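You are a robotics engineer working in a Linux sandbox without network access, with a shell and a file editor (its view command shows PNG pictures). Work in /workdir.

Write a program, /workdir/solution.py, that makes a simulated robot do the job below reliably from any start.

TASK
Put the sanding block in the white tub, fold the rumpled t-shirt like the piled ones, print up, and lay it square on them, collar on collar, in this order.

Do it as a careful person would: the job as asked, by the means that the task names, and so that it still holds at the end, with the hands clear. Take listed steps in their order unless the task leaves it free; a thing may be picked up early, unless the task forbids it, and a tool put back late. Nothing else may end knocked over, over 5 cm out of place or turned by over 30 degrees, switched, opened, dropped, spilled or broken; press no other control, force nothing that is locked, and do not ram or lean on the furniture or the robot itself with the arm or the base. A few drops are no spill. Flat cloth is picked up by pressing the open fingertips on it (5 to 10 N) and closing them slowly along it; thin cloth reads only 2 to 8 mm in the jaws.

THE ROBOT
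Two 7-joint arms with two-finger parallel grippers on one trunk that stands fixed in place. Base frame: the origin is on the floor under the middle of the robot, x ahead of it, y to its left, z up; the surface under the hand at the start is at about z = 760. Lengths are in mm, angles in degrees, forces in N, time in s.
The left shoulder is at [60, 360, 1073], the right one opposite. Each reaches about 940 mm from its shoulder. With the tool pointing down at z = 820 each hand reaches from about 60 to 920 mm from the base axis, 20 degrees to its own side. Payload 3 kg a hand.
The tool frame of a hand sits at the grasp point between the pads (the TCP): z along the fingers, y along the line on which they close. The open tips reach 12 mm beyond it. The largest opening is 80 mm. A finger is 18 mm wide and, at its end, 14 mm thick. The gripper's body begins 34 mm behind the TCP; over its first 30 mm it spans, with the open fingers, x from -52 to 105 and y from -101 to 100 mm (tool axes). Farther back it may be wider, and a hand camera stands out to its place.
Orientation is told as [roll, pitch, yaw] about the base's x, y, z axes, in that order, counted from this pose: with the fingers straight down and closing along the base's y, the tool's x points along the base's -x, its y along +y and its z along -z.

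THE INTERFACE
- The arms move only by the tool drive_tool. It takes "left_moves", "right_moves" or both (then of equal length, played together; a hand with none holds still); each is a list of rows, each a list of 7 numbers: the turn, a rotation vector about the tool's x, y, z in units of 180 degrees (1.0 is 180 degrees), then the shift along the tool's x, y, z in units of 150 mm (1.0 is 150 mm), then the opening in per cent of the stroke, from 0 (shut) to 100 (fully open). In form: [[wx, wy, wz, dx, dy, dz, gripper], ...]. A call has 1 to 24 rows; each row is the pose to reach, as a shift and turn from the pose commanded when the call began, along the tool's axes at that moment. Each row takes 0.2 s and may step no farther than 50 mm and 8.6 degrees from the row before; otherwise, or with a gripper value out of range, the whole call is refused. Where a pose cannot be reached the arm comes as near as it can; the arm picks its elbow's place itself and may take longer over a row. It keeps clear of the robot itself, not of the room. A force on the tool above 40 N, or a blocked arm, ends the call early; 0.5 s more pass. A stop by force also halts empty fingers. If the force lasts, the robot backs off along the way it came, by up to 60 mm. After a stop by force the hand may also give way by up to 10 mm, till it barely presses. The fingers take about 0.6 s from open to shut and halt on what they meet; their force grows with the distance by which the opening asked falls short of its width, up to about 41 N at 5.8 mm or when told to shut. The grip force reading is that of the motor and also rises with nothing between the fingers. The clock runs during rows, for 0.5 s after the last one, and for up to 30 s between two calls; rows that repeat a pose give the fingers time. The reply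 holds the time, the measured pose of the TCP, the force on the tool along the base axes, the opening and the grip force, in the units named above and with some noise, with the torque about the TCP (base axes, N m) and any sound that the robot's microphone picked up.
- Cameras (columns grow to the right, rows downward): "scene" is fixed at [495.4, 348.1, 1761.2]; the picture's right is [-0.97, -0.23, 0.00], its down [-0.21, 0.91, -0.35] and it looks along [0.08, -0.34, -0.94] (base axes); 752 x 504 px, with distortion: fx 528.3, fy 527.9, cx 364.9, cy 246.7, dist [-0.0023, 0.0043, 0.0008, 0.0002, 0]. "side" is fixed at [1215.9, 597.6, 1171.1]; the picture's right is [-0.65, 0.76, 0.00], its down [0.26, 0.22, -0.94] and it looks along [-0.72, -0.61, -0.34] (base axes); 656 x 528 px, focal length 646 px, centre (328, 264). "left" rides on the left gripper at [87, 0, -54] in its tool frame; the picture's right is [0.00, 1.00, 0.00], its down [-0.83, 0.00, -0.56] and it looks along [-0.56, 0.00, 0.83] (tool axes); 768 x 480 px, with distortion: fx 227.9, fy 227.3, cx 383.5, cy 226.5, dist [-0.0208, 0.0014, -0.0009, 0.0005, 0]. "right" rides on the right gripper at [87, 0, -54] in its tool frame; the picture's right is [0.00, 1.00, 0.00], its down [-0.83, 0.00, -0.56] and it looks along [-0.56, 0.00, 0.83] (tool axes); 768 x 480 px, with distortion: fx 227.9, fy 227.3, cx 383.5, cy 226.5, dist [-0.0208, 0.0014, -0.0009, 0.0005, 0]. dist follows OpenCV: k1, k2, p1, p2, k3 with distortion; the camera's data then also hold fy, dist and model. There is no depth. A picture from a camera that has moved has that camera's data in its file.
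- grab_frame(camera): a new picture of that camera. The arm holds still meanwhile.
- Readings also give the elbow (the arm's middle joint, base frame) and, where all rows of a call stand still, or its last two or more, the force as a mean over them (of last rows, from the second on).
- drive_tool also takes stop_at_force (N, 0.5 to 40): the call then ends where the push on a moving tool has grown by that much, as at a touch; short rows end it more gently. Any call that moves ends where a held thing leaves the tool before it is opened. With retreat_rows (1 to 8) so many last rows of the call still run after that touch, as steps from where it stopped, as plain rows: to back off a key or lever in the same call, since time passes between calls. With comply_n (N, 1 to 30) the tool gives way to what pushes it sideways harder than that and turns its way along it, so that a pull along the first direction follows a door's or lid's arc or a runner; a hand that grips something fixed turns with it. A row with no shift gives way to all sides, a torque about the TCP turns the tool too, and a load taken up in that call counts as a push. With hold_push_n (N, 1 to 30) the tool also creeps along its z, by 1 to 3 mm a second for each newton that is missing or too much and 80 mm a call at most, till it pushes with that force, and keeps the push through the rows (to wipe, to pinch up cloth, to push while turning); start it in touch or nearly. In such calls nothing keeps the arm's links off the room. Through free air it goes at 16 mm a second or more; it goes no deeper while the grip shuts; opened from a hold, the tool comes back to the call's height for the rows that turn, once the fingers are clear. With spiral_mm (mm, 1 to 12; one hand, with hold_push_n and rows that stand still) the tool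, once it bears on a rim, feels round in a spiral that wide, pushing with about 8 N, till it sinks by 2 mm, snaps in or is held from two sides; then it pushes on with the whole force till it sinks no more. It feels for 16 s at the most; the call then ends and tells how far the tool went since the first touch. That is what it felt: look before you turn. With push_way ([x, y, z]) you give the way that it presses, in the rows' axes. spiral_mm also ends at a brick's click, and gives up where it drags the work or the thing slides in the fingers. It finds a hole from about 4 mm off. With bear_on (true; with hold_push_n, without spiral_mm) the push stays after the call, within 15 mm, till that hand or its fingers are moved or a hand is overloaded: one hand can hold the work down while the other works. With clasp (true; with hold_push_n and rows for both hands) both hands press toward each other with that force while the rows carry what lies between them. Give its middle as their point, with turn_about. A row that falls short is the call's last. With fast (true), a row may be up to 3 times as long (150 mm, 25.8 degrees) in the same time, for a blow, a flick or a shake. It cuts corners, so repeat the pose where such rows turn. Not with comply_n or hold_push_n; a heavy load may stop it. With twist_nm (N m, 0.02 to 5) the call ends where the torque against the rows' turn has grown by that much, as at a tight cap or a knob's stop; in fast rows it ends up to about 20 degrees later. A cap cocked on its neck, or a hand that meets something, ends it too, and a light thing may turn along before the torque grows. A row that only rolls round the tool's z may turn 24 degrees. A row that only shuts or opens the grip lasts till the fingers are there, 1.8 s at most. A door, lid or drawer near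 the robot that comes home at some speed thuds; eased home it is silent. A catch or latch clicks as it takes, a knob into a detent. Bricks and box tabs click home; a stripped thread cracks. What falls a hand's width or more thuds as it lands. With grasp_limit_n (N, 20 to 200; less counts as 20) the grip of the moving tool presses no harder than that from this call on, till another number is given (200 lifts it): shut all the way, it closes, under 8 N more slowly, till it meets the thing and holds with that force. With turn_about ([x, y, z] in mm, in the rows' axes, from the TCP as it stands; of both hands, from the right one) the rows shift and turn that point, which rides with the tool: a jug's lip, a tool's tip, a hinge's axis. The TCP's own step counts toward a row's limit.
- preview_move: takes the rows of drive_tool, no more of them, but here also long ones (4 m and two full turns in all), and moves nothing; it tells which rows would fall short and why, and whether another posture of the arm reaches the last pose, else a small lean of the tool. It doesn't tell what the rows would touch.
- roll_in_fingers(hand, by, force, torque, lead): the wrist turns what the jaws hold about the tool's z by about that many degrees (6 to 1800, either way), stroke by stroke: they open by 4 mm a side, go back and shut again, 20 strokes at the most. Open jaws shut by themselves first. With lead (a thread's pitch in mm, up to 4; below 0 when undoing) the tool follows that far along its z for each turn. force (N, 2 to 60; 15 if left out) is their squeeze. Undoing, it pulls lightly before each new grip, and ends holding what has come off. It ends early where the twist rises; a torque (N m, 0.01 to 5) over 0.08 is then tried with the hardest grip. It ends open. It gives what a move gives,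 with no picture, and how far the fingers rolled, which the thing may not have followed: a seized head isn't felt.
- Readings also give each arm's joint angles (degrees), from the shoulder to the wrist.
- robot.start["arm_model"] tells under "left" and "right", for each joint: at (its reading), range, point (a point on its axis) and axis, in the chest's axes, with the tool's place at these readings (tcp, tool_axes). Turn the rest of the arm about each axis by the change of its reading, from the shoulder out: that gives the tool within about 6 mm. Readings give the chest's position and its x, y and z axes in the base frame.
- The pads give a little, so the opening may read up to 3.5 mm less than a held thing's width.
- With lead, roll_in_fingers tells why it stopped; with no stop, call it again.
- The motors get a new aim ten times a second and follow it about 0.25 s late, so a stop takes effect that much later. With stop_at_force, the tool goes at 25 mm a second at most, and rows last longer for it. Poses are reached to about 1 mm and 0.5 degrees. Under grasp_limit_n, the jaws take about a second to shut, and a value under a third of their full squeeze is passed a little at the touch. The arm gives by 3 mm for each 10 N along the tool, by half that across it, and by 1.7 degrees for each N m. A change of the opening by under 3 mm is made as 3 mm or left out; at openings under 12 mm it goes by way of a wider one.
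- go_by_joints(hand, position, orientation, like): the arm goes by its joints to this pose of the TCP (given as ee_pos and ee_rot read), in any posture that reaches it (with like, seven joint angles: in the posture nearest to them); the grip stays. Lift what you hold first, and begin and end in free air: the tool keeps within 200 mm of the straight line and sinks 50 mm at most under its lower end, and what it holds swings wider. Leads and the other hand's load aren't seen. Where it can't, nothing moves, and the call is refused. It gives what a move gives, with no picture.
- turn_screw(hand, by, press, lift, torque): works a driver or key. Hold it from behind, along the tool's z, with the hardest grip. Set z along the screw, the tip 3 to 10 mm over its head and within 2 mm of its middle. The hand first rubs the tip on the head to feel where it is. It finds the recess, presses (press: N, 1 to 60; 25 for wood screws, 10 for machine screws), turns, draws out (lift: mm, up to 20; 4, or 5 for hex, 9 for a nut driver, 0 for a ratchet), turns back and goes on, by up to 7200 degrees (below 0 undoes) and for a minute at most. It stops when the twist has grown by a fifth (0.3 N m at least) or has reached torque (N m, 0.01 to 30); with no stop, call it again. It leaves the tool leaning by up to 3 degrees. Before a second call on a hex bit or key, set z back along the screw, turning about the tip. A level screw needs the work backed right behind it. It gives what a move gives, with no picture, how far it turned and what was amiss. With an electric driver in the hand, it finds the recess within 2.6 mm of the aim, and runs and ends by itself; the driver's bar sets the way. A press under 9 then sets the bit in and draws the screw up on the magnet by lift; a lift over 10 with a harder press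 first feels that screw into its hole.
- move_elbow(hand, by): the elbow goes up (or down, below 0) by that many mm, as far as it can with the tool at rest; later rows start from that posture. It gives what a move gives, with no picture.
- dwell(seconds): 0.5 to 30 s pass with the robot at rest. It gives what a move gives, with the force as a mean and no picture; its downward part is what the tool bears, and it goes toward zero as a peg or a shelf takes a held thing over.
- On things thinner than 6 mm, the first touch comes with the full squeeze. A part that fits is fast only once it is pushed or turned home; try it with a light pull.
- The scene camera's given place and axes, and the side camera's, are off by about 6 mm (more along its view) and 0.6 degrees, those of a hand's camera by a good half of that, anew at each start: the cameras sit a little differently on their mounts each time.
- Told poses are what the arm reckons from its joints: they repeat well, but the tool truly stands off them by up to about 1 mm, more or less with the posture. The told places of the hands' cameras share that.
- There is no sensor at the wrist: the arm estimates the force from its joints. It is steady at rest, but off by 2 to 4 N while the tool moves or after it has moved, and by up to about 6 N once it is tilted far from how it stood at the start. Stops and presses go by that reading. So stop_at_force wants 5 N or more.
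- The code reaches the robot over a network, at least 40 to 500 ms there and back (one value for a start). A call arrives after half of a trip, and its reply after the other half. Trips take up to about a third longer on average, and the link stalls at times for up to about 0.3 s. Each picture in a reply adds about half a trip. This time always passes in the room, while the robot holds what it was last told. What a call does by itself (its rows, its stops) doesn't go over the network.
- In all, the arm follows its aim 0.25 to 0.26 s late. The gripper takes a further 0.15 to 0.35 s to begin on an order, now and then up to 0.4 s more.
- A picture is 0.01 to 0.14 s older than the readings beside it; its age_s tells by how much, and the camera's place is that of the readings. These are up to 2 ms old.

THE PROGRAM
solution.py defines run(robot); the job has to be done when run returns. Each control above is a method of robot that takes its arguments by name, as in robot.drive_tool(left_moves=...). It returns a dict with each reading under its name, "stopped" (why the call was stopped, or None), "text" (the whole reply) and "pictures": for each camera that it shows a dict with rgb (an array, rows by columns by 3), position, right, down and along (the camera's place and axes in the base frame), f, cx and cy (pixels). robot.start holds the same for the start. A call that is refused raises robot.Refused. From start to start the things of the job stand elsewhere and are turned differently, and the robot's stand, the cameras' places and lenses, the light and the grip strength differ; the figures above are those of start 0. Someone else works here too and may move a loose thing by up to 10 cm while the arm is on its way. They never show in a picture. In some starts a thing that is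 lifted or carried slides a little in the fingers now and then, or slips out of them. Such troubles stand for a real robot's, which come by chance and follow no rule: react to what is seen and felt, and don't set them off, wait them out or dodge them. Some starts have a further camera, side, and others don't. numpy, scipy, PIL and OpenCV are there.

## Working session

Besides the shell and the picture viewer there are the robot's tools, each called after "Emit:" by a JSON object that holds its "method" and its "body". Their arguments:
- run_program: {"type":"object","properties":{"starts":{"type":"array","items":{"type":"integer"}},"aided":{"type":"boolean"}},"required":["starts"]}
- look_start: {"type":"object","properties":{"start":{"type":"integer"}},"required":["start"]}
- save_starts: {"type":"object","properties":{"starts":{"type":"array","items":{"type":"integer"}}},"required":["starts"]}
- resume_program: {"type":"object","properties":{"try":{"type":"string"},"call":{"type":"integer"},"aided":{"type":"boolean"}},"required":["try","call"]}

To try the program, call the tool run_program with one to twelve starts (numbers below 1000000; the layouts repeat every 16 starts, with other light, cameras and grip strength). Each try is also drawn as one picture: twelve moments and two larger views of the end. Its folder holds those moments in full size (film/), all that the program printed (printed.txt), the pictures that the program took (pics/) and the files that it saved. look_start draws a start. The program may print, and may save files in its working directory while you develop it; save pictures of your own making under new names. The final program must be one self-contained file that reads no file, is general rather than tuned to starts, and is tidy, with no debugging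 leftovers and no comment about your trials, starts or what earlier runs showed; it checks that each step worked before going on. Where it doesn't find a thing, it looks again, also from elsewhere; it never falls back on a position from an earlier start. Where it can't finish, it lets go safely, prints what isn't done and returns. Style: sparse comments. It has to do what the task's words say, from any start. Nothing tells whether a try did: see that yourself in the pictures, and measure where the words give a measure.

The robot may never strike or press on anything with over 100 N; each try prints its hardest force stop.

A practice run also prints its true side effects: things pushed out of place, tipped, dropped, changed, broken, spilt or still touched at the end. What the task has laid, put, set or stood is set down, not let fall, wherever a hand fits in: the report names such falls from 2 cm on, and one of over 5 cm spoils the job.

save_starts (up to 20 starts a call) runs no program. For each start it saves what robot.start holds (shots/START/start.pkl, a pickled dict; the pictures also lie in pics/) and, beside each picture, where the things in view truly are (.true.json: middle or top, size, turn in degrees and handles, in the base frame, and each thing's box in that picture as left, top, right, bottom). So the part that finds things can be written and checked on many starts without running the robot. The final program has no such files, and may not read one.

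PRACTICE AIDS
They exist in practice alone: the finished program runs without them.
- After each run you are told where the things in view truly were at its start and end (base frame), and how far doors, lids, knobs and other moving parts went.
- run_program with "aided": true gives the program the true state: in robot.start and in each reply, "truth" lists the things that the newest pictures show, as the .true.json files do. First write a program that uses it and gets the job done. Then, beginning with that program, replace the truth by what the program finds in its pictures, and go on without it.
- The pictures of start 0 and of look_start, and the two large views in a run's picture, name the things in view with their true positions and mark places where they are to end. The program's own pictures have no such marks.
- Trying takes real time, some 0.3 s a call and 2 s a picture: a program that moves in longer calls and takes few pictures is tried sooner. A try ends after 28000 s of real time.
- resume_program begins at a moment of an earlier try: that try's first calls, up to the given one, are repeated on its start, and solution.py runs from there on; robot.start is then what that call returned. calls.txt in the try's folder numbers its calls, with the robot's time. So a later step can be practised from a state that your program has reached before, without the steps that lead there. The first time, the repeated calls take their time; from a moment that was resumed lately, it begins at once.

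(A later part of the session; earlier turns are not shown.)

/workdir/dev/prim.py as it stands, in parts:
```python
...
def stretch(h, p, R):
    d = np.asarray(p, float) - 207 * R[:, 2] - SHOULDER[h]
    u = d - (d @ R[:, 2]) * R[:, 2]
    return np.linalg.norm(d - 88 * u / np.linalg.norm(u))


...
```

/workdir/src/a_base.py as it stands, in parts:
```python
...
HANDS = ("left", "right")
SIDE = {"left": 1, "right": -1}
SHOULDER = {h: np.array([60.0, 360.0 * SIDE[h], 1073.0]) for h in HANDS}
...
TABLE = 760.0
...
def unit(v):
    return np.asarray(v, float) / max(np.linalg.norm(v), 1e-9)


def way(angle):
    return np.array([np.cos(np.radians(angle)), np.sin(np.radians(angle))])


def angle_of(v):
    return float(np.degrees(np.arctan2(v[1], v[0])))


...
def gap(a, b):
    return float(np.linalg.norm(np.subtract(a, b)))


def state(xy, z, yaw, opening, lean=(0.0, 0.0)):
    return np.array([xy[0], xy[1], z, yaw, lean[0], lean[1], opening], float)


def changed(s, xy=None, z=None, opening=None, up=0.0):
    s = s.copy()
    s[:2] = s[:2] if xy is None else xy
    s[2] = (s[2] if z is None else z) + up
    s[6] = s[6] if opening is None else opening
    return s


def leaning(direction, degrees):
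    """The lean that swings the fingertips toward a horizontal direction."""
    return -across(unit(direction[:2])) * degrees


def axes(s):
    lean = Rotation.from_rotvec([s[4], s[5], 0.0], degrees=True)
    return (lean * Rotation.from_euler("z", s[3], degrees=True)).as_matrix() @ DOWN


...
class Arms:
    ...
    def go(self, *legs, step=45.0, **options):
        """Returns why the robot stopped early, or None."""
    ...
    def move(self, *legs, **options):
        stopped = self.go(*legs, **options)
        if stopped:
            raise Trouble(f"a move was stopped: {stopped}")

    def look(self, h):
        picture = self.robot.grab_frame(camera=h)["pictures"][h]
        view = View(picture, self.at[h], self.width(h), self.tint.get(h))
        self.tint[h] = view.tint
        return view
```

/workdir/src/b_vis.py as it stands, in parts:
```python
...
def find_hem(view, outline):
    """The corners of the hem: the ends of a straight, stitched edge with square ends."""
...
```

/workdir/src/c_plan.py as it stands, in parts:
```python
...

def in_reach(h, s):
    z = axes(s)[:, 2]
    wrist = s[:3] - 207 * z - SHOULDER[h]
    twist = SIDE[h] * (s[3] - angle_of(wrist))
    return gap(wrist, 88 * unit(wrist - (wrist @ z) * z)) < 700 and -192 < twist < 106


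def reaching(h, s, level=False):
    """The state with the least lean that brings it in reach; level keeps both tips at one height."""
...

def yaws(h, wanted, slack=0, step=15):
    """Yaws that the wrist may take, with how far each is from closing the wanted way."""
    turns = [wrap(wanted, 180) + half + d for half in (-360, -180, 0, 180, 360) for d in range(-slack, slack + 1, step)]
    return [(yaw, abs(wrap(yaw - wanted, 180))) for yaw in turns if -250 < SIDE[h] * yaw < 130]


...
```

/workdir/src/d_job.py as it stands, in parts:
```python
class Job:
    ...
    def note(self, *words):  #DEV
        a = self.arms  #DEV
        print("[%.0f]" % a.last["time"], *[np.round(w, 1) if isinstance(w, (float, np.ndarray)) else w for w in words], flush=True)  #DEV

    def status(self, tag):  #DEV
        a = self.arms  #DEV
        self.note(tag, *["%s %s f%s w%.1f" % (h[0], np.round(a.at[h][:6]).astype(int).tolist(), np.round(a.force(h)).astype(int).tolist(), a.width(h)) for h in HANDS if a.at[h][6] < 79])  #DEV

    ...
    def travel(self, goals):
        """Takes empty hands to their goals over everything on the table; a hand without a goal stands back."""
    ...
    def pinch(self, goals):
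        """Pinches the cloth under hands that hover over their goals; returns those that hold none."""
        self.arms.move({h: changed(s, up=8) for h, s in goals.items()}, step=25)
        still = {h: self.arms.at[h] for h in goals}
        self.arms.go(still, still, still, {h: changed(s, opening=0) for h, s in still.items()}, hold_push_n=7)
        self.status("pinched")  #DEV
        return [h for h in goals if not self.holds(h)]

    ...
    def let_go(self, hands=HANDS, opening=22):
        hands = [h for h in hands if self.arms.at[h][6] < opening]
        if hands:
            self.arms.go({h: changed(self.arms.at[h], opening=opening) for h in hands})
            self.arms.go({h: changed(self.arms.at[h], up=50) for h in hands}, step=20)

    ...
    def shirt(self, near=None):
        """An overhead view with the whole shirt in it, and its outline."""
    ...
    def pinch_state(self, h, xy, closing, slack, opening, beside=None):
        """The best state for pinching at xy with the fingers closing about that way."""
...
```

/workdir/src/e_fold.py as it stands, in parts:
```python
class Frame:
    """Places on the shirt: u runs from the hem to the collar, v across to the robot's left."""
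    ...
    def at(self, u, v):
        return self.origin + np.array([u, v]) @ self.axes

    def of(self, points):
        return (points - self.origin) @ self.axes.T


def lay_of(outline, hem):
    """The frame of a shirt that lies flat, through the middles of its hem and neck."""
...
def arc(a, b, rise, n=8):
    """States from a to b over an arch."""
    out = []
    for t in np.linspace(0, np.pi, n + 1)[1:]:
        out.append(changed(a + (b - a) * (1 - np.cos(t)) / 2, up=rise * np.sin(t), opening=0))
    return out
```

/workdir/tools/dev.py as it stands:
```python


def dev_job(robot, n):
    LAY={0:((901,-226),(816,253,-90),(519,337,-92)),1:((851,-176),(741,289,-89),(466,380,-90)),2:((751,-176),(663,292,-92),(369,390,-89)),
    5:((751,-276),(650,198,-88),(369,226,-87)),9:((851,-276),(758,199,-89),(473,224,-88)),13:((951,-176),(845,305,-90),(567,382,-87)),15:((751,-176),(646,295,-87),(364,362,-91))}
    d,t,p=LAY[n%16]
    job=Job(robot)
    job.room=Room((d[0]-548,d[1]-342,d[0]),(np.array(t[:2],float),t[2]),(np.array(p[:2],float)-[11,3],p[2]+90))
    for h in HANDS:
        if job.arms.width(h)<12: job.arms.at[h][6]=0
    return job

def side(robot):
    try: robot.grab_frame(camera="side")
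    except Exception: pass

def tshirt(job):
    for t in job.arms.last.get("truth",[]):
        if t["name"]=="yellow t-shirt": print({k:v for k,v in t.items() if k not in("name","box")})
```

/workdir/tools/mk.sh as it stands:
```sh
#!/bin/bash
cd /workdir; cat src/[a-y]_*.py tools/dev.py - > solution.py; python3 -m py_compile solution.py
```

View /workdir/view/a.png

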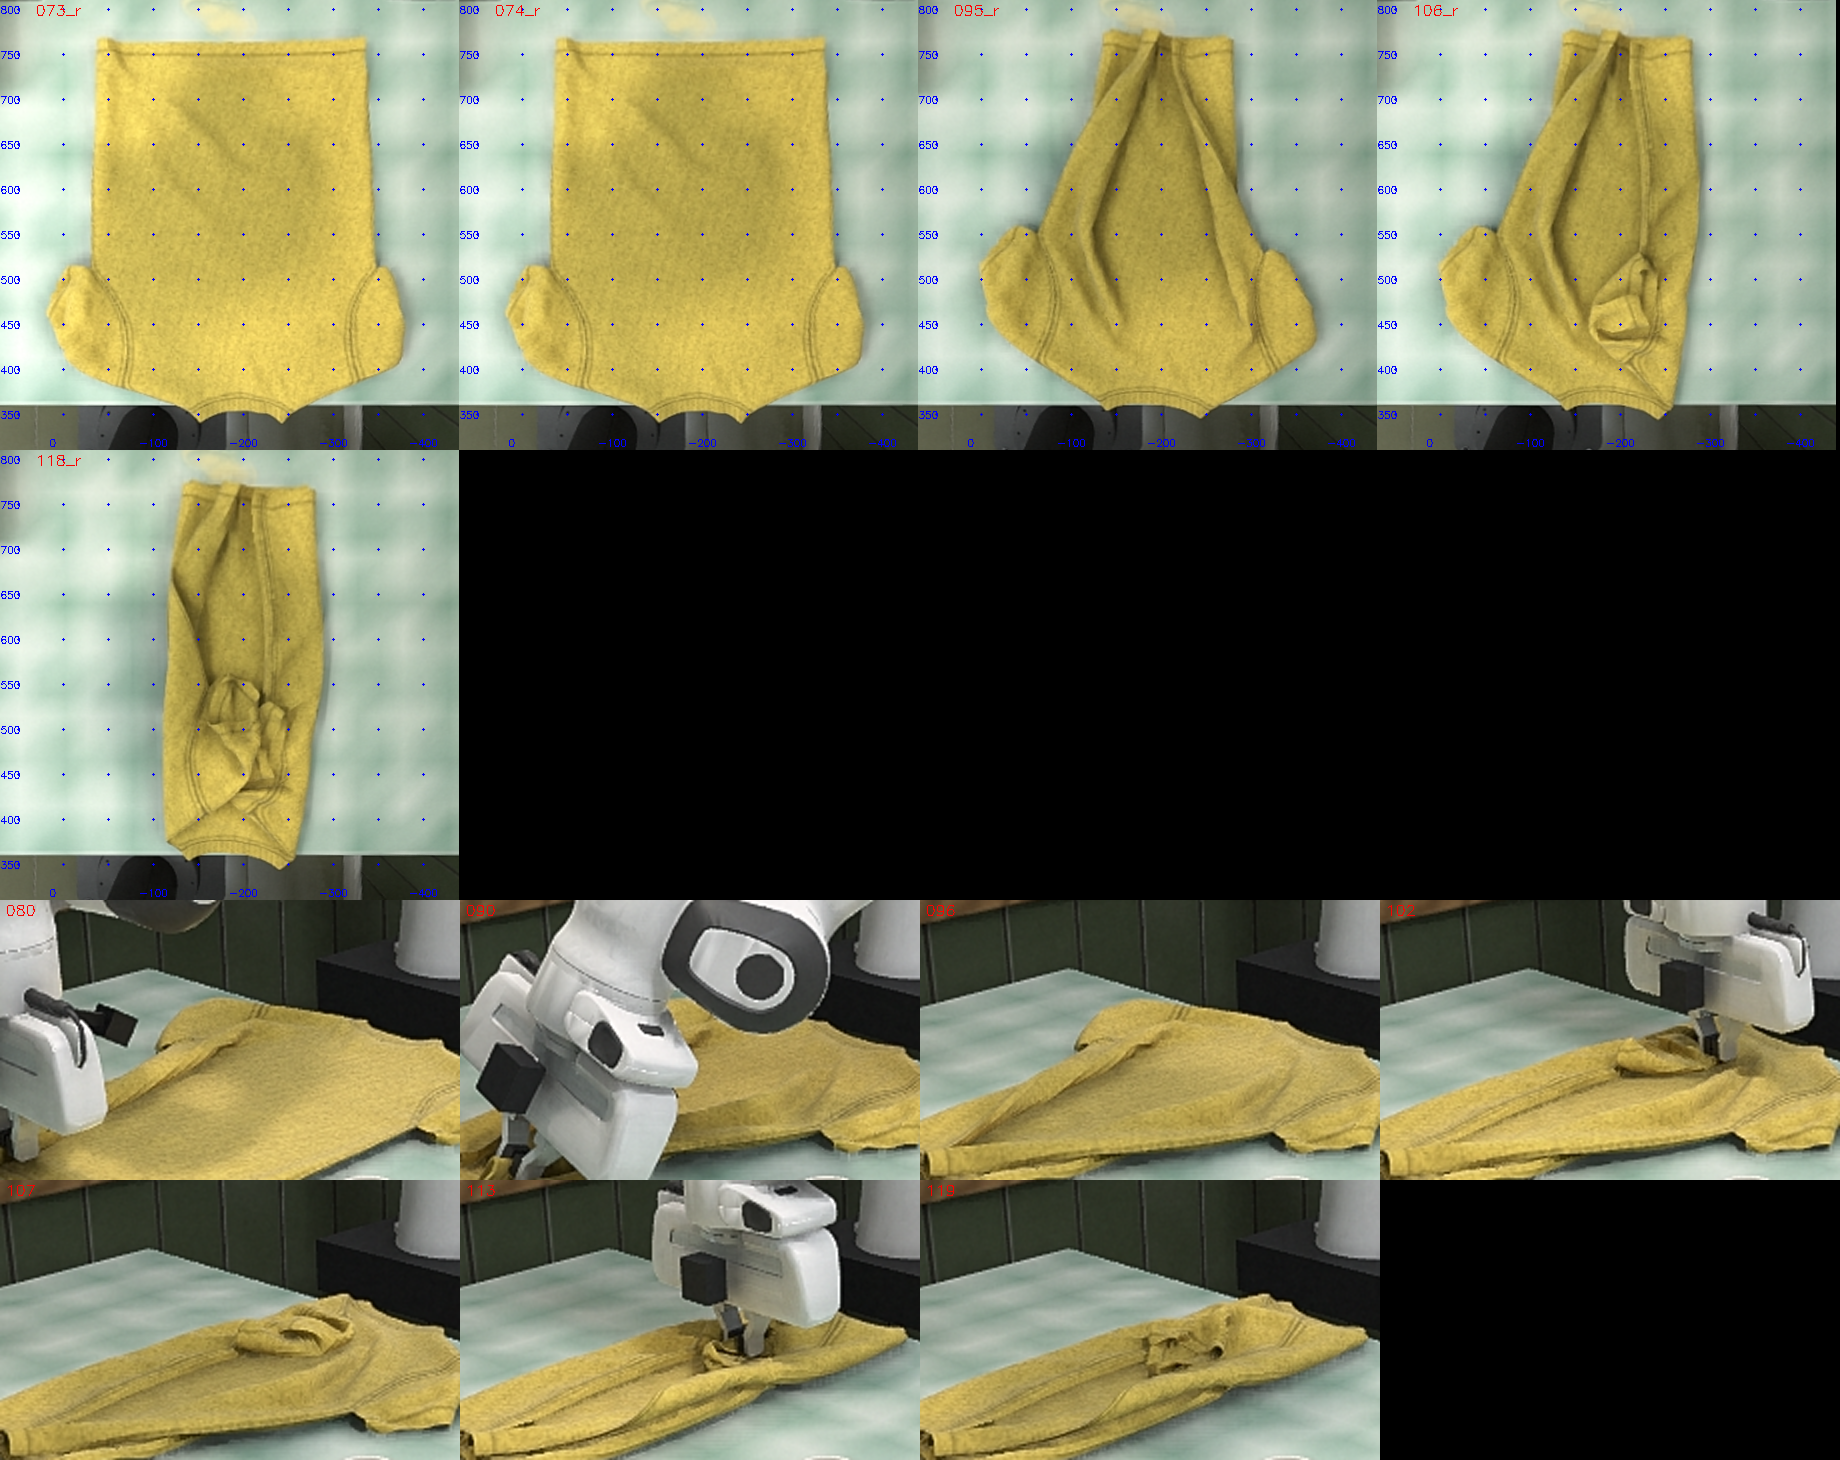

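```bash
cd /workdir; tools/mk.sh <<'E'

def flap2(job, frame, picks, sign, line, rise, brush):
    arms = job.arms
    goals = {}
    for h, (u, v, opening, closing, slack, zend) in picks.items():
        goals[h] = job.pinch_state(h, frame.at(u, v), closing, slack, opening, dict(goals))
    job.note("goals", *goals.values())
    job.travel({h: changed(s, up=60) for h, s in goals.items()})
    job.note("elbows", arms.last["left_elbow"], arms.last["right_elbow"])
    if job.pinch(goals):
        print("empty"); job.let_go(); return
    ends, arcs = {}, {}
    for h, (u, v, opening, closing, slack, zend) in picks.items():
        ends[h] = reaching(h, state(frame.at(u, 2 * sign * line - v), TABLE + zend, goals[h][3], 0))
        arcs[h] = arc(arms.at[h], ends[h], rise * gap(ends[h][:2], goals[h][:2]), 10)
    legs = [{h: arcs[h][k] for h in arcs} for k in range(10)]
    arms.move(*legs[:5], step=20)
    side(arms.robot)
    arms.move(*legs[5:], step=20)
    job.status("down")
    arms.move({h: changed(e, opening=20) for h, e in ends.items()})
    inward = -sign * frame.axes[1]
    arms.move({h: changed(e, xy=e[:2] + brush * inward, opening=20, up=5) for h, e in ends.items()}, {h: changed(e, xy=e[:2] + (brush + 10) * inward, opening=20, up=50) for h, e in ends.items()}, step=15)

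def run(robot):
    job = dev_job(robot, 0)
    view, outline = job.shirt()
    hem = find_hem(view, outline)
    frame = lay_of(outline, hem)
    for hh, hs, sign in (("right", "left", -1), ("left", "right", 1)):
        uv = frame.of(outline)
        v = sign * uv[:, 1]
        edge = v[(uv[:, 0] > 10) & (uv[:, 0] < 40)].max()
        tip = uv[v > v.max() - 6].mean(0)
        flap2(job, frame, {hh: (25, sign * (edge - 10), 26, 90, 0, 24), hs: (tip[0], sign * (v.max() - 12), 28, 90 if sign > 0 else 15, 15, 32)}, sign, 95, 0.45, 15)
        view, outline = job.shirt(); side(robot)
    tshirt(job)
E
```

```text
(no output)
```

Emit:
{"method": "resume_program", "body": {"try": "runs/019_start0", "call": 56, "aided": true}}

```text
start 0: the program ran to its end; ended at 175 s after 25 calls; force stops 0; side effects: sanding block was dropped, not set down; sanding block was let fall 11 cm into its place; picture: runs/021_start0/film.png
truly, at the start (base frame, mm): sanding block middle [602.0, -239.0, 774.0], turned -116.0 degrees; shirt tub top [816.0, 253.0, 764.0], turned -90.0 degrees; yellow t-shirt middle [502.0, 30.0, 792.0], its own corners (two of the hem, then the upper outer ends) [[423.0, 34.0, 761.0], [496.0, 34.0, 761.0], [540.0, -74.0, 761.0], [456.0, 112.0, 761.0]], the middle of its top edge [583.0, -2.0, 765.0], 20% lying open; folded yellow t-shirt middle [519.0, 337.0, 800.0], turned -92.0 degrees; folded yellow t-shirt middle [518.0, 326.0, 779.0], turned -94.0 degrees; shirt pile board middle [518.0, 332.0, 764.0], turned -93.0 degrees; drying box door middle [901.0, -226.0, 887.0], turned to 0.0 degrees (shut 0.0, open 110.0); drying box plug middle [820.0, -598.0, 920.0], turned 180.0 degrees; drying box knob middle [894.0, -404.0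, 840.0], turned to -35.0 degrees (shut -35.0, open 35.0); white tub middle [816.0, 253.0, 800.0], turned -90.0 degrees; paint cup middle [820.0, 450.0, 790.0], turned -90.0 degrees; drying box cord middle [871.0, -540.0, 791.0]
truly, at the end (base frame, mm): sanding block middle [857.0, 218.0, 778.0], turned -180.0 degrees; shirt tub top [816.0, 253.0, 764.0], turned -90.0 degrees; yellow t-shirt middle [548.0, -186.0, 770.0], its own corners (two of the hem, then the upper outer ends) [[776.0, -151.0, 782.0], [770.0, -221.0, 779.0], [431.0, -220.0, 784.0], [465.0, -191.0, 782.0]], the middle of its top edge [351.0, -190.0, 762.0], 46% lying open; folded yellow t-shirt middle [519.0, 337.0, 800.0], turned -92.0 degrees; folded yellow t-shirt middle [518.0, 326.0, 779.0], turned -94.0 degrees; drying box door middle [901.0, -226.0, 887.0], turned to 0.0 degrees (shut 0.0, open 110.0); shirt pile board middle [518.0, 332.0, 764.0], turned -93.0 degrees
truly, parts that move: drying box door turns from 0 (shut) to 110 (open) degrees: 0 at the start, 0 to 0 on the way, 0 at the end; drying box knob turns from -35 (shut) to 35 (open) degrees: -35 at the start, -35 to -35 on the way, -35 at the end; press plate slides from 0 (shut) to 14 (open) mm: -0 at the start, -0 to -0 on the way, -0 at the end; press ram slides from 0 (shut) to 36 (open) mm: 0 at the start, 0 to 0 on the way, 0 at the end
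[116] goals [ 745.8 -331.8  772.     0.     0.    -0.    26. ] [ 445.9 -370.1  772.  -240.   -13.9   -8.    28. ]
[125] elbows [233.1, 92.0, 1144.0] [328.9, -318.9, 1254.0]
[128] pinched l [448, -372, 778, -240, -14, -9] f[2, -1, 6] w1.9 r [746, -331, 774, 0, 0, 0] f[-2, 0, 7] w1.9
[134] down l [444, -205, 792, -240, 0, 0] f[3, 0, 2] w1.9 r [744, -235, 784, 0, 0, 0] f[-1, -1, 2] w1.9
[146] goals [741.4 -47.8 772.    0.    0.   -6.   26. ] [461.1   8.  772.    0.    0.   -0.   28. ]
[152] elbows [361.1, 250.1, 1134.8] [205.2, -228.0, 1334.1]
[160] pinched l [743, -49, 775, 0, 0, -6] f[-1, 0, 7] w3.7 r [462, 8, 776, 0, 0, 0] f[0, -2, 5] w3.7
[166] down l [742, -138, 785, 0, -13, -18] f[1, -2, 3] w3.7 r [464, -202, 792, 0, 0, 0] f[0, 0, 3] w3.7
{'centre': [548.0, -186.0, 770.0], 'corners': [[771.0, -268.0, 762.0], [768.0, -103.0, 773.0], [340.0, -139.0, 761.0], [337.0, -238.0, 770.0]], 'top_z': 811.0, 'own_corners': [[776.0, -151.0, 782.0], [770.0, -221.0, 779.0], [431.0, -220.0, 784.0], [465.0, -191.0, 782.0]], 'lies_open': 0.46, 'neck': [351.0, -190.0, 762.0]}
```

```bash
cd /workdir; python3 tools/show.py 21
```

```text
(no output)
```

View /workdir/view/a.png

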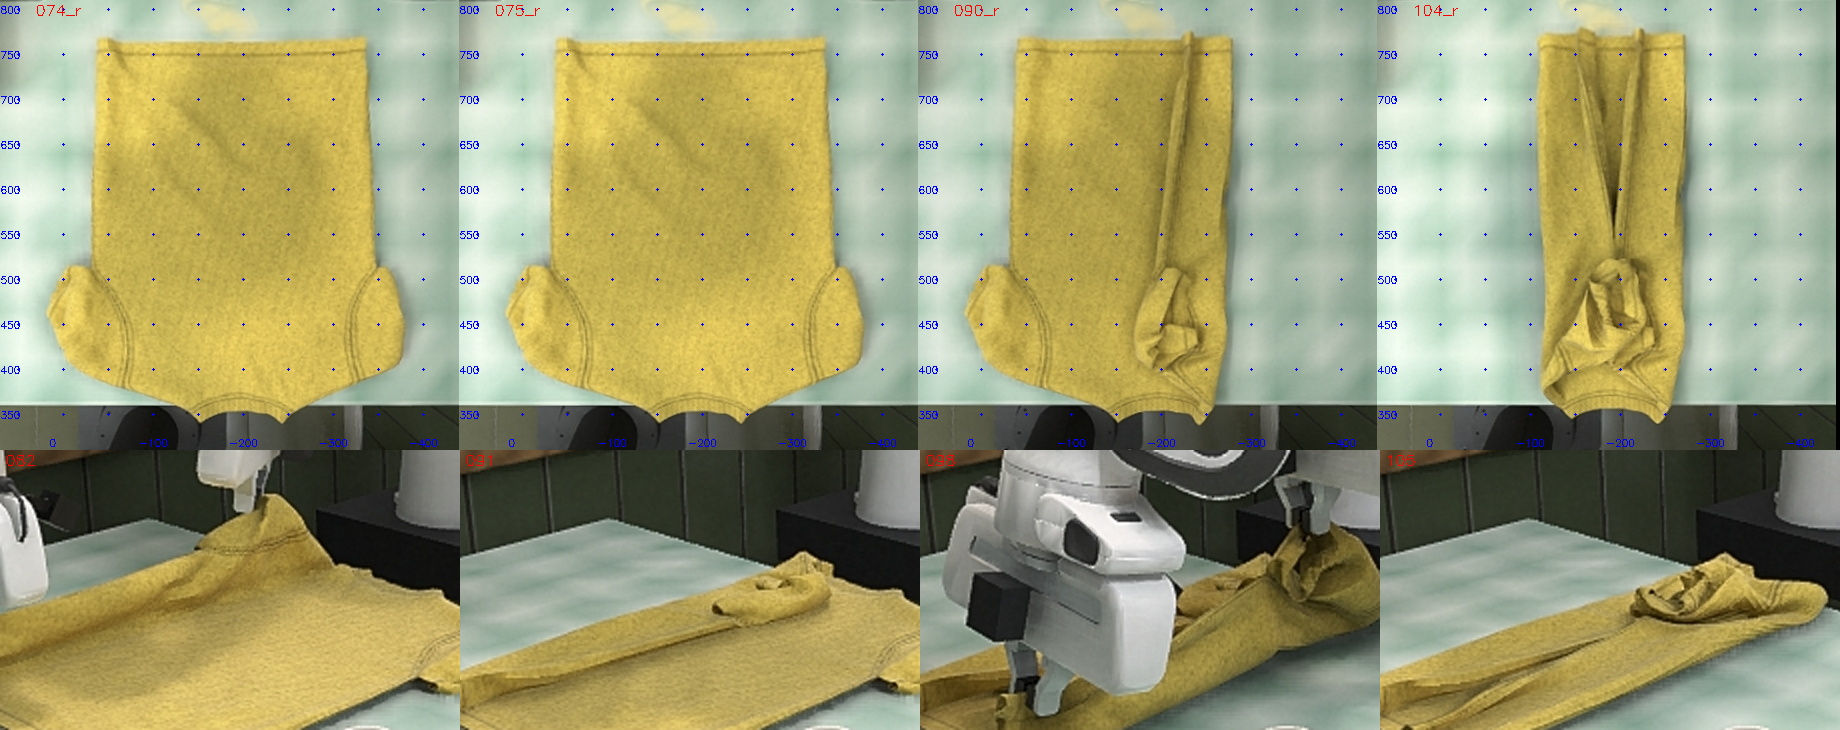

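```bash
cd /workdir; tools/mk.sh <<'E'

def run(robot):
    job = dev_job(robot, 0)
    arms = job.arms
    view, outline = job.shirt()
    tshirt(job)
    hem = find_hem(view, outline)
    frame = lay_of(outline, hem)
    uv = frame.of(outline)
    goals = {}
    for h in ("right", "left"):
        v = SIDE[h] * uv[:, 1]
        u = uv[np.abs(v - 160) < 4, 0].max()
        goals[h] = job.pinch_state(h, frame.at(u - 11, SIDE[h] * 158), 0, 0, 28, dict(goals))
    job.travel({h: changed(s, up=60) for h, s in goals.items()})
    for h in HANDS: arms.look(h)
    job.pinch(goals)
    def at(dx, z): return {h: changed(s, xy=s[:2] + [dx, 0], z=TABLE + z, opening=0) for h, s in goals.items()}
    arms.move(at(5, 60), at(30, 140), at(90, 240), step=25)
    side(robot)
    arms.move(at(30, 140), step=25)
    side(robot)
    arms.move(at(5, 60), at(-5, 20), step=25)
    side(robot)
    job.let_go()
    view, outline = job.shirt(); side(robot)
    tshirt(job)
E
```

```text
(no output)
```

Emit:
{"method": "resume_program", "body": {"try": "runs/019_start0", "call": 56, "aided": true}}

```text
start 0: the program ran to its end; ended at 139 s after 17 calls; force stops 0; side effects: sanding block was dropped, not set down; sanding block was let fall 11 cm into its place; picture: runs/022_start0/film.png
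truly, at the start (base frame, mm): sanding block middle [602.0, -239.0, 774.0], turned -116.0 degrees; shirt tub top [816.0, 253.0, 764.0], turned -90.0 degrees; yellow t-shirt middle [502.0, 30.0, 792.0], its own corners (two of the hem, then the upper outer ends) [[423.0, 34.0, 761.0], [496.0, 34.0, 761.0], [540.0, -74.0, 761.0], [456.0, 112.0, 761.0]], the middle of its top edge [583.0, -2.0, 765.0], 20% lying open; folded yellow t-shirt middle [519.0, 337.0, 800.0], turned -92.0 degrees; folded yellow t-shirt middle [518.0, 326.0, 779.0], turned -94.0 degrees; shirt pile board middle [518.0, 332.0, 764.0], turned -93.0 degrees; drying box door middle [901.0, -226.0, 887.0], turned to 0.0 degrees (shut 0.0, open 110.0); drying box plug middle [820.0, -598.0, 920.0], turned 180.0 degrees; drying box knob middle [894.0, -404.0, 840.0], turned to -35.0 degrees (shut -35.0, open 35.0); white tub middle [816.0, 253.0, 800.0], turned -90.0 degrees; paint cup middle [820.0, 450.0, 790.0], turned -90.0 degrees; drying box cord middle [871.0, -540.0, 791.0]
truly, at the end (base frame, mm): sanding block middle [857.0, 218.0, 778.0], turned -180.0 degrees; shirt tub top [816.0, 253.0, 764.0], turned -90.0 degrees; yellow t-shirt middle [506.0, -185.0, 767.0], its own corners (two of the hem, then the upper outer ends) [[724.0, -27.0, 766.0], [724.0, -341.0, 763.0], [400.0, -399.0, 768.0], [413.0, 0.0, 767.0]], the middle of its top edge [357.0, -190.0, 762.0], 81% lying open; folded yellow t-shirt middle [519.0, 337.0, 800.0], turned -92.0 degrees; folded yellow t-shirt middle [518.0, 326.0, 779.0], turned -94.0 degrees; drying box door middle [901.0, -226.0, 887.0], turned to 0.0 degrees (shut 0.0, open 110.0); shirt pile board middle [518.0, 332.0, 764.0], turned -93.0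 degrees
truly, parts that move: drying box door turns from 0 (shut) to 110 (open) degrees: 0 at the start, 0 to 0 on the way, 0 at the end; drying box knob turns from -35 (shut) to 35 (open) degrees: -35 at the start, -35 to -35 on the way, -35 at the end
{'centre': [544.0, -183.0, 765.0], 'corners': [[768.0, -332.0, 772.0], [771.0, -34.0, 762.0], [405.0, -3.0, 771.0], [403.0, -366.0, 771.0]], 'top_z': 789.0, 'own_corners': [[771.0, -34.0, 762.0], [767.0, -331.0, 762.0], [452.0, -335.0, 761.0], [452.0, -10.0, 769.0]], 'lies_open': 0.91, 'neck': [348.0, -194.0, 762.0]}
[124] pinched l [399, -36, 775, -90, 0, 0] f[0, 1, 6] w1.9 r [403, -350, 776, -90, 0, 0] f[0, -1, 6] w2.5
{'centre': [506.0, -185.0, 767.0], 'corners': [[724.0, -341.0, 763.0], [724.0, -27.0, 766.0], [402.0, 20.0, 762.0], [399.0, -403.0, 773.0]], 'top_z': 794.0, 'own_corners': [[724.0, -27.0, 766.0], [724.0, -341.0, 763.0], [400.0, -399.0, 768.0], [413.0, 0.0, 767.0]], 'lies_open': 0.81, 'neck': [357.0, -190.0, 762.0]}
```

```bash
cd /workdir; python3 tools/show.py 22; python3 - <<'E'
import cv2,glob,numpy as np
a=cv2.imread('view/a.png')
fs=sorted(glob.glob('runs/022_start0/pics/*_[lr]*t.png'))
print(fs)
r=np.hstack([cv2.imread(f) for f in fs[-3:-1]])
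cv2.imwrite('view/a.png',np.vstack([a,np.pad(r,((0,0),(0,a.shape[1]-r.shape[1]),(0,0)))]))
E
```

```text
['runs/022_start0/pics/074_right.png', 'runs/022_start0/pics/075_right.png', 'runs/022_start0/pics/077_left.png', 'runs/022_start0/pics/078_right.png', 'runs/022_start0/pics/093_right.png']
```

View /workdir/view/a.png

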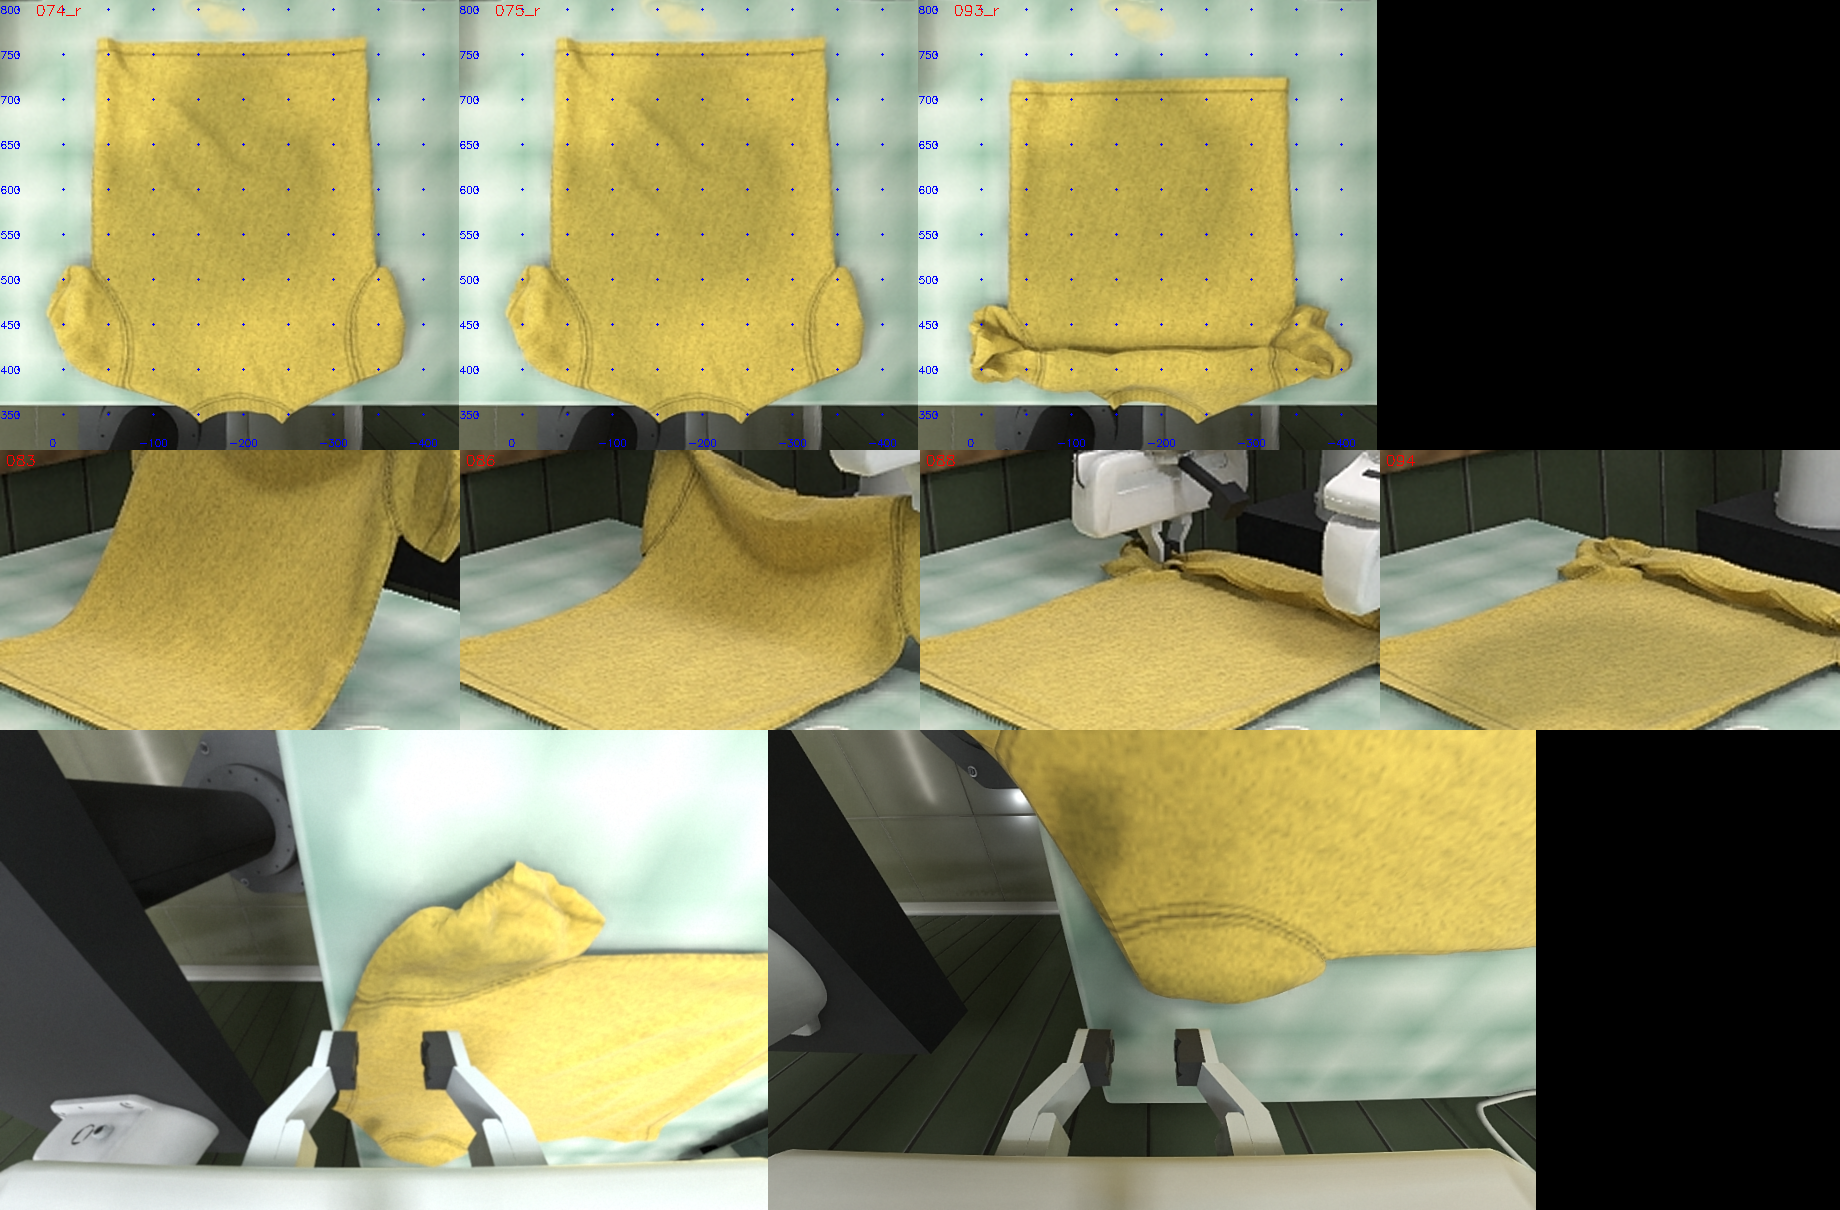

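```bash
cd /workdir; tools/mk.sh <<'E'

def run(robot):
    job = dev_job(robot, 15)
    arms = job.arms
    try:
        view, outline = job.shirt()
    except Trouble as t:
        job.note(t, *arms.at.values(), arms.last["left_joint angles"], arms.last["right_joint angles"])
        arms.go({h: changed(arms.at[h], up=200) for h in HANDS})
        view, outline = job.shirt()
    tshirt(job)
    hem = find_hem(view, outline)
    frame = Frame((hem[1] + hem[2]) / 2, angle_of(-hem[3]))
    uv = frame.of(outline)
    fold = uv[np.abs(uv[:, 1]) < 100, 0].max()
    part = 402 - fold
    job.note("frame", frame.origin, frame.heading, fold)
    goals = {}
    for h in ("right", "left"):
        goals[h] = job.pinch_state(h, frame.at(fold - part + 40, SIDE[h] * 100), frame.heading, 0, 22, dict(goals))
    job.travel({h: changed(s, up=60) for h, s in goals.items()})
    job.pinch(goals)
    d = 2 * (part - 40) + 25
    ends = {h: changed(s, xy=s[:2] + d * frame.axes[0], z=TABLE + 24) for h, s in goals.items()}
    arcs = {h: arc(arms.at[h], ends[h], 0.42 * d, 10) for h in HANDS}
    legs = [{h: arcs[h][k] for h in arcs} for k in range(10)]
    arms.move(*legs[:5], step=20)
    side(robot); robot.grab_frame(camera="scene")
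    arms.move(*legs[5:], step=20)
    job.let_go()
    view, outline = job.shirt(); side(robot)
    tshirt(job)
E
```

```text
(no output)
```

Emit:
{"method": "resume_program", "body": {"try": "runs/019_start15", "call": 30, "aided": true}}

```text
start 15: the program crashed; ended at 76 s after 8 calls; force stops 0; side effects: shirt is still touched; picture: runs/023_start15/film.png
truly, at the start (base frame, mm): sanding block middle [493.0, -201.0, 774.0], turned -29.0 degrees; shirt tub top [646.0, 295.0, 764.0], turned -87.0 degrees; yellow t-shirt middle [332.0, 82.0, 792.0], its own corners (two of the hem, then the upper outer ends) [[258.0, 54.0, 761.0], [325.0, 83.0, 761.0], [409.0, 2.0, 761.0], [257.0, 139.0, 761.0]], the middle of its top edge [419.0, 85.0, 765.0], 21% lying open; drying box door middle [751.0, -176.0, 887.0], turned to 0.0 degrees (shut 0.0, open 110.0); white tub middle [646.0, 295.0, 800.0], turned -87.0 degrees; folded yellow t-shirt middle [364.0, 362.0, 800.0], turned -91.0 degrees; drying box knob middle [744.0, -354.0, 840.0], turned to -35.0 degrees (shut -35.0, open 35.0); folded yellow t-shirt middle [362.0, 352.0, 779.0], turned -93.0 degrees; shirt pile board middle [362.0, 357.0, 764.0], turned -92.0 degrees; paint cup middle [670.0, 500.0, 790.0], turned -90.0 degrees; drying box plug middle [670.0, -548.0, 920.0], turned 180.0 degrees; bead jar lid middle [820.0, 510.0, 847.0], turned -90.0 degrees; drying box cord middle [721.0, -490.0, 791.0]; glue bowl middle [670.0, 615.0, 780.0], turned -90.0 degrees; bead jar middle [820.0, 510.0, 805.0], turned -90.0 degrees
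truly, at the end (base frame, mm): sanding block middle [657.0, 301.0, 778.0], turned 3.0 degrees; shirt tub top [646.0, 295.0, 764.0], turned -87.0 degrees; yellow t-shirt middle [383.0, -98.0, 767.0], its own corners (two of the hem, then the upper outer ends) [[584.0, 35.0, 764.0], [555.0, -278.0, 764.0], [308.0, -313.0, 771.0], [325.0, 135.0, 769.0]], the middle of its top edge [386.0, -105.0, 766.0], 68% lying open; folded yellow t-shirt middle [362.0, 352.0, 779.0], turned -93.0 degrees; shirt pile board middle [362.0, 357.0, 764.0], turned -92.0 degrees; folded yellow t-shirt middle [364.0, 362.0, 800.0], turned -91.0 degrees; white tub middle [646.0, 295.0, 800.0], turned -87.0 degrees; drying box door middle [751.0, -176.0, 887.0], turned to 0.0 degrees (shut 0.0, open 110.0); drying box knob middle [744.0, -354.0, 840.0], turned to -35.0 degrees (shut -35.0, open 35.0)
truly, parts that move: drying box door turns from 0 (shut) to 110 (open) degrees: 0 at the start, 0 to 0 on the way, 0 at the end; drying box knob turns from -35 (shut) to 35 (open) degrees: -35 at the start, -35 to -35 on the way, -35 at the end; press screw turns from 0 (shut) to 1620 (open) degrees: 0 at the start, 0 to 0 on the way, 0 at the end; kitchen scale tare button slides from 0 (shut) to 2 (open) mm: -0 at the start, -0 to -0 on the way, -0 at the end; press ram slides from 0 (shut) to 36 (open) mm: 0 at the start, 0 to 0 on the way, 0 at the end; press plate slides from 0 (shut) to 14 (open) mm: -0 at the start, -0 to -0 on the way, -0 at the end
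22.0
left_grasp_force: 0.0
left_joint angles: [-25.1, -35.3, 79.3, 162.5, 58.3, 41.6, 1.4]
left_elbow: [-59.9, 214.0, 1340.0]
right_ee_pos: [316.9, -361.4, 839.8]
right_ee_rot: [-0.3, 0.1, 0.2]
right_contact_force: [0.2, -1.1, 1.2]
right_wrist_torque: [0.28, 0.14, -0.2]
right_width: 22.4
right_grasp_force: 0.0
right_joint angles: [-57.7, -65.8, 91.0, 173.8, 87.9, 65.7, -51.0]
right_elbow: [-25.1, -72.1, 1201.1]
right hand out of rea
[59] a move was stopped: a hand fell short of its goal [ 3.155e+02  1.356e+02  8.755e+02  0.000e+00  1.000e-01 -2.000e-01
  8.000e+01] [ 3.169e+02 -3.614e+02  8.398e+02  2.000e-01 -3.000e-01  1.000e-01
  8.000e+01] [-25.1, -35.3, 79.3, 162.5, 58.3, 41.6, 1.4] [-57.7, -65.8, 91.0, 173.8, 87.9, 65.7, -51.0]
SHORT [[316.0, 136.0, 1076.0, 0.0, 0.0, -0.0, 80.0], [317.0, -361.0, 1040.0, 0.0, -0.0, 0.0, 80.0]] time: 60.3
left_ee_pos: [314.8, 135.8, 915.4]
left_ee_rot: [0.0, 0.1, 0.0]
left_contact_force: [-1.8, 0.1, -0.9]
left_wrist_torque: [-0.12, -0.15, -0.07]
left_width: 80.1
left_grasp_force: 0.1
left_joint angles: [-18.3, -42.3, 69.0, 162.1, 54.0, 51.1, 3.4]
left_elbow: [-96.9, 226.9, 1327.0]
right_ee_pos: [318.5, -362.3, 869.6]
right_ee_rot: [-0.1, 0.6, 0.1]
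right_contact_force: [-0.1, -0.5, 0.4]
right_wrist_torque: [0.12, -0.03, -0.12]
right_width: 80.1
right_grasp_force: 0.1
right_joint angles: [-56.9, -95.7, 90.4, 173.6, 90.5, 95.9, -50.5]
right_elbow: [-43.1, -52.2, 1041.2]
right hand out o
{'centre': [384.0, -98.0, 767.0], 'corners': [[584.0, 35.0, 763.0], [311.0, 145.0, 772.0], [269.0, -285.0, 767.0], [555.0, -278.0, 764.0]], 'top_z': 791.0, 'own_corners': [[584.0, 35.0, 763.0], [555.0, -278.0, 764.0], [315.0, -312.0, 765.0], [324.0, 136.0, 769.0]], 'lies_open': 0.67, 'neck': [392.0, -100.0, 766.0]}
[63] frame [ 566.1 -124. ] -5.1 287.3
[75] pinched l [364, -6, 777, -95, 0, 0] f[-1, -1, 7] w0.0 r [345, -204, 776, 85, 0, 0] f[-2, -1, 7] w3.8
Traceback (most recent call last):
  File "solution.py", line 887, in run
    arms.move(*legs[:5], step=20)
    ~~~~~~~~~^^^^^^^^^^^^^^^^^^^^
  File "solution.py", line 150, in move
    raise Trouble(f"a move was stopped: {stopped}")
<run_path>.Trouble: a move was stopped: stopped in row 4 (left hand): the held thing left the tool; the commanded pose is now the measured one
```

```bash
cd /workdir; python3 tools/show.py 23 130 650 -400 180 0.8
```

```text
(no output)
```

View /workdir/view/a.png

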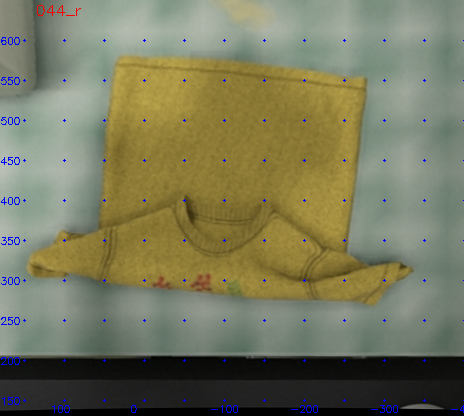

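```bash
cd /workdir; python3 - <<'E'
p='src/c_plan.py'; s=open(p).read()
old=s[s.index('def in_reach'):s.index('def yaws')]
new='''def stretch(h, s):
    """How far the arm's wrist is from its shoulder."""
    z = axes(s)[:, 2]
    wrist = s[:3] - 207 * z - SHOULDER[h]
    return gap(wrist, 88 * unit(wrist - (wrist @ z) * z))


def in_reach(h, s):
    twist = SIDE[h] * (s[3] - angle_of(s[:3] - 207 * axes(s)[:, 2] - SHOULDER[h]))
    return 225 < stretch(h, s) < 700 and -192 < twist < 106


def reaching(h, s, level=False):
    """The state with the least lean that brings it in reach; level keeps both tips at one height."""
    out = (s[:2] - SHOULDER[h][:2]) * (1 if stretch(h, s) > 450 else -1)
    if level:
        out = way(s[3]) * np.sign(way(s[3]) @ out)
    for degrees in range(0, 50, 2):
        leant = s.copy()
        leant[4:6] += leaning(out, degrees)
        if in_reach(h, leant):
            return leant
    return None


'''
open(p,'w').write(s.replace(old,new))
E
cat runs/023_start15/calls.txt | tail -9
tools/mk.sh <<'E'

def run(robot):
    job = dev_job(robot, 0)
    arms = job.arms
    view, outline = job.shirt()
    tshirt(job)
    hem = find_hem(view, outline)
    frame = Frame((hem[1] + hem[2]) / 2, angle_of(-hem[3]))
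    goals = {}
    for h, p in (("right", (556, -240)), ("left", (556, -60))):
        goals[h] = job.pinch_state(h, np.array(p) - [10, 0], frame.heading, 0, 32, dict(goals))
    job.travel({h: changed(s, up=60) for h, s in goals.items()})
    job.pinch(goals)
    d = 2 * (546 - 450) + 15
    ends = {h: changed(s, xy=s[:2] + d * frame.axes[0], z=TABLE + 24) for h, s in goals.items()}
    arcs = {h: arc(arms.at[h], ends[h], 0.42 * d, 10) for h in HANDS}
    legs = [{h: arcs[h][k] for h in arcs} for k in range(10)]
    arms.move(*legs[:4], step=20)
    side(robot)
    arms.move(*legs[4:], step=20)
    job.let_go()
    view, outline = job.shirt(); side(robot)
    tshirt(job)
E
sed -n 36,46p runs/019_start0/calls.txt
```

```text
30 57.8 s drive_tool
31 58.6 s drive_tool
32 60.3 s drive_tool
33 63.2 s drive_tool
34 63.3 s grab_frame
35 67.3 s drive_tool
36 68.6 s drive_tool
37 74.9 s drive_tool
38 76.1 s drive_tool
36 67.5 s drive_tool
37 71.6 s drive_tool
38 76.3 s drive_tool
39 77.5 s drive_tool
40 78.8 s drive_tool
41 80.2 s drive_tool
42 83.6 s drive_tool
43 83.9 s grab_frame
44 88.0 s drive_tool
45 88.2 s grab_frame
46 88.6 s grab_frame
```

Emit:
{"method": "resume_program", "body": {"try": "runs/019_start0", "call": 43, "aided": true}}

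```text
start 0: the program ran to its end; ended at 109 s after 12 calls; force stops 0; side effects: sanding block was dropped, not set down; sanding block was let fall 11 cm into its place; picture: runs/024_start0/film.png
truly, at the start (base frame, mm): sanding block middle [602.0, -239.0, 774.0], turned -116.0 degrees; shirt tub top [816.0, 253.0, 764.0], turned -90.0 degrees; yellow t-shirt middle [502.0, 30.0, 792.0], its own corners (two of the hem, then the upper outer ends) [[423.0, 34.0, 761.0], [496.0, 34.0, 761.0], [540.0, -74.0, 761.0], [456.0, 112.0, 761.0]], the middle of its top edge [583.0, -2.0, 765.0], 20% lying open; folded yellow t-shirt middle [519.0, 337.0, 800.0], turned -92.0 degrees; folded yellow t-shirt middle [518.0, 326.0, 779.0], turned -94.0 degrees; shirt pile board middle [518.0, 332.0, 764.0], turned -93.0 degrees; drying box door middle [901.0, -226.0, 887.0], turned to 0.0 degrees (shut 0.0, open 110.0); drying box plug middle [820.0, -598.0, 920.0], turned 180.0 degrees; drying box knob middle [894.0, -404.0, 840.0], turned to -35.0 degrees (shut -35.0, open 35.0); white tub middle [816.0, 253.0, 800.0], turned -90.0 degrees; paint cup middle [820.0, 450.0, 790.0], turned -90.0 degrees; drying box cord middle [871.0, -540.0, 791.0]
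truly, at the end (base frame, mm): sanding block middle [857.0, 218.0, 778.0], turned -180.0 degrees; shirt tub top [816.0, 253.0, 764.0], turned -90.0 degrees; yellow t-shirt middle [497.0, -142.0, 764.0], its own corners (two of the hem, then the upper outer ends) [[697.0, 35.0, 767.0], [727.0, -273.0, 764.0], [428.0, -363.0, 780.0], [438.0, -7.0, 778.0]], the middle of its top edge [329.0, -165.0, 730.0], 85% lying open; folded yellow t-shirt middle [519.0, 337.0, 800.0], turned -92.0 degrees; folded yellow t-shirt middle [518.0, 326.0, 779.0], turned -94.0 degrees; drying box door middle [901.0, -226.0, 887.0], turned to 0.0 degrees (shut 0.0, open 110.0); shirt pile board middle [518.0, 332.0, 764.0], turned -93.0 degrees
truly, parts that move: drying box door turns from 0 (shut) to 110 (open) degrees: 0 at the start, 0 to 0 on the way, 0 at the end; drying box knob turns from -35 (shut) to 35 (open) degrees: -35 at the start, -35 to -35 on the way, -35 at the end; press screw turns from 0 (shut) to 1620 (open) degrees: 0 at the start, 0 to 0 on the way, 0 at the end; press ram slides from 0 (shut) to 36 (open) mm: 0 at the start, 0 to 0 on the way, 0 at the end; kitchen scale tare button slides from 0 (shut) to 2 (open) mm: -0 at the start, -0 to -0 on the way, -0 at the end; press plate slides from 0 (shut) to 14 (open) mm: -0 at the start, -0 to -0 on the way, -0 at the end
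{'centre': [542.0, -133.0, 767.0], 'corners': [[728.0, -273.0, 763.0], [711.0, 33.0, 767.0], [434.0, 58.0, 766.0], [464.0, -378.0, 773.0]], 'top_z': 793.0, 'own_corners': [[711.0, 33.0, 767.0], [728.0, -273.0, 763.0], [470.0, -365.0, 762.0], [480.0, 47.0, 778.0]], 'lies_open': 0.64, 'neck': [568.0, -153.0, 766.0]}
[96] pinched l [546, -60, 777, -86, 0, 0] f[0, -1, 5] w3.4 r [547, -240, 776, -86, 0, 0] f[-3, 0, 7] w3.7
{'centre': [497.0, -142.0, 764.0], 'corners': [[727.0, -273.0, 764.0], [697.0, 35.0, 767.0], [333.0, -49.0, 763.0], [411.0, -361.0, 761.0]], 'top_z': 801.0, 'own_corners': [[697.0, 35.0, 767.0], [727.0, -273.0, 764.0], [428.0, -363.0, 780.0], [438.0, -7.0, 778.0]], 'lies_open': 0.85, 'neck': [329.0, -165.0, 730.0]}
```

```bash
cd /workdir; python3 tools/show.py 24 290 790 -420 100 0.88
```

```text
(no output)
```

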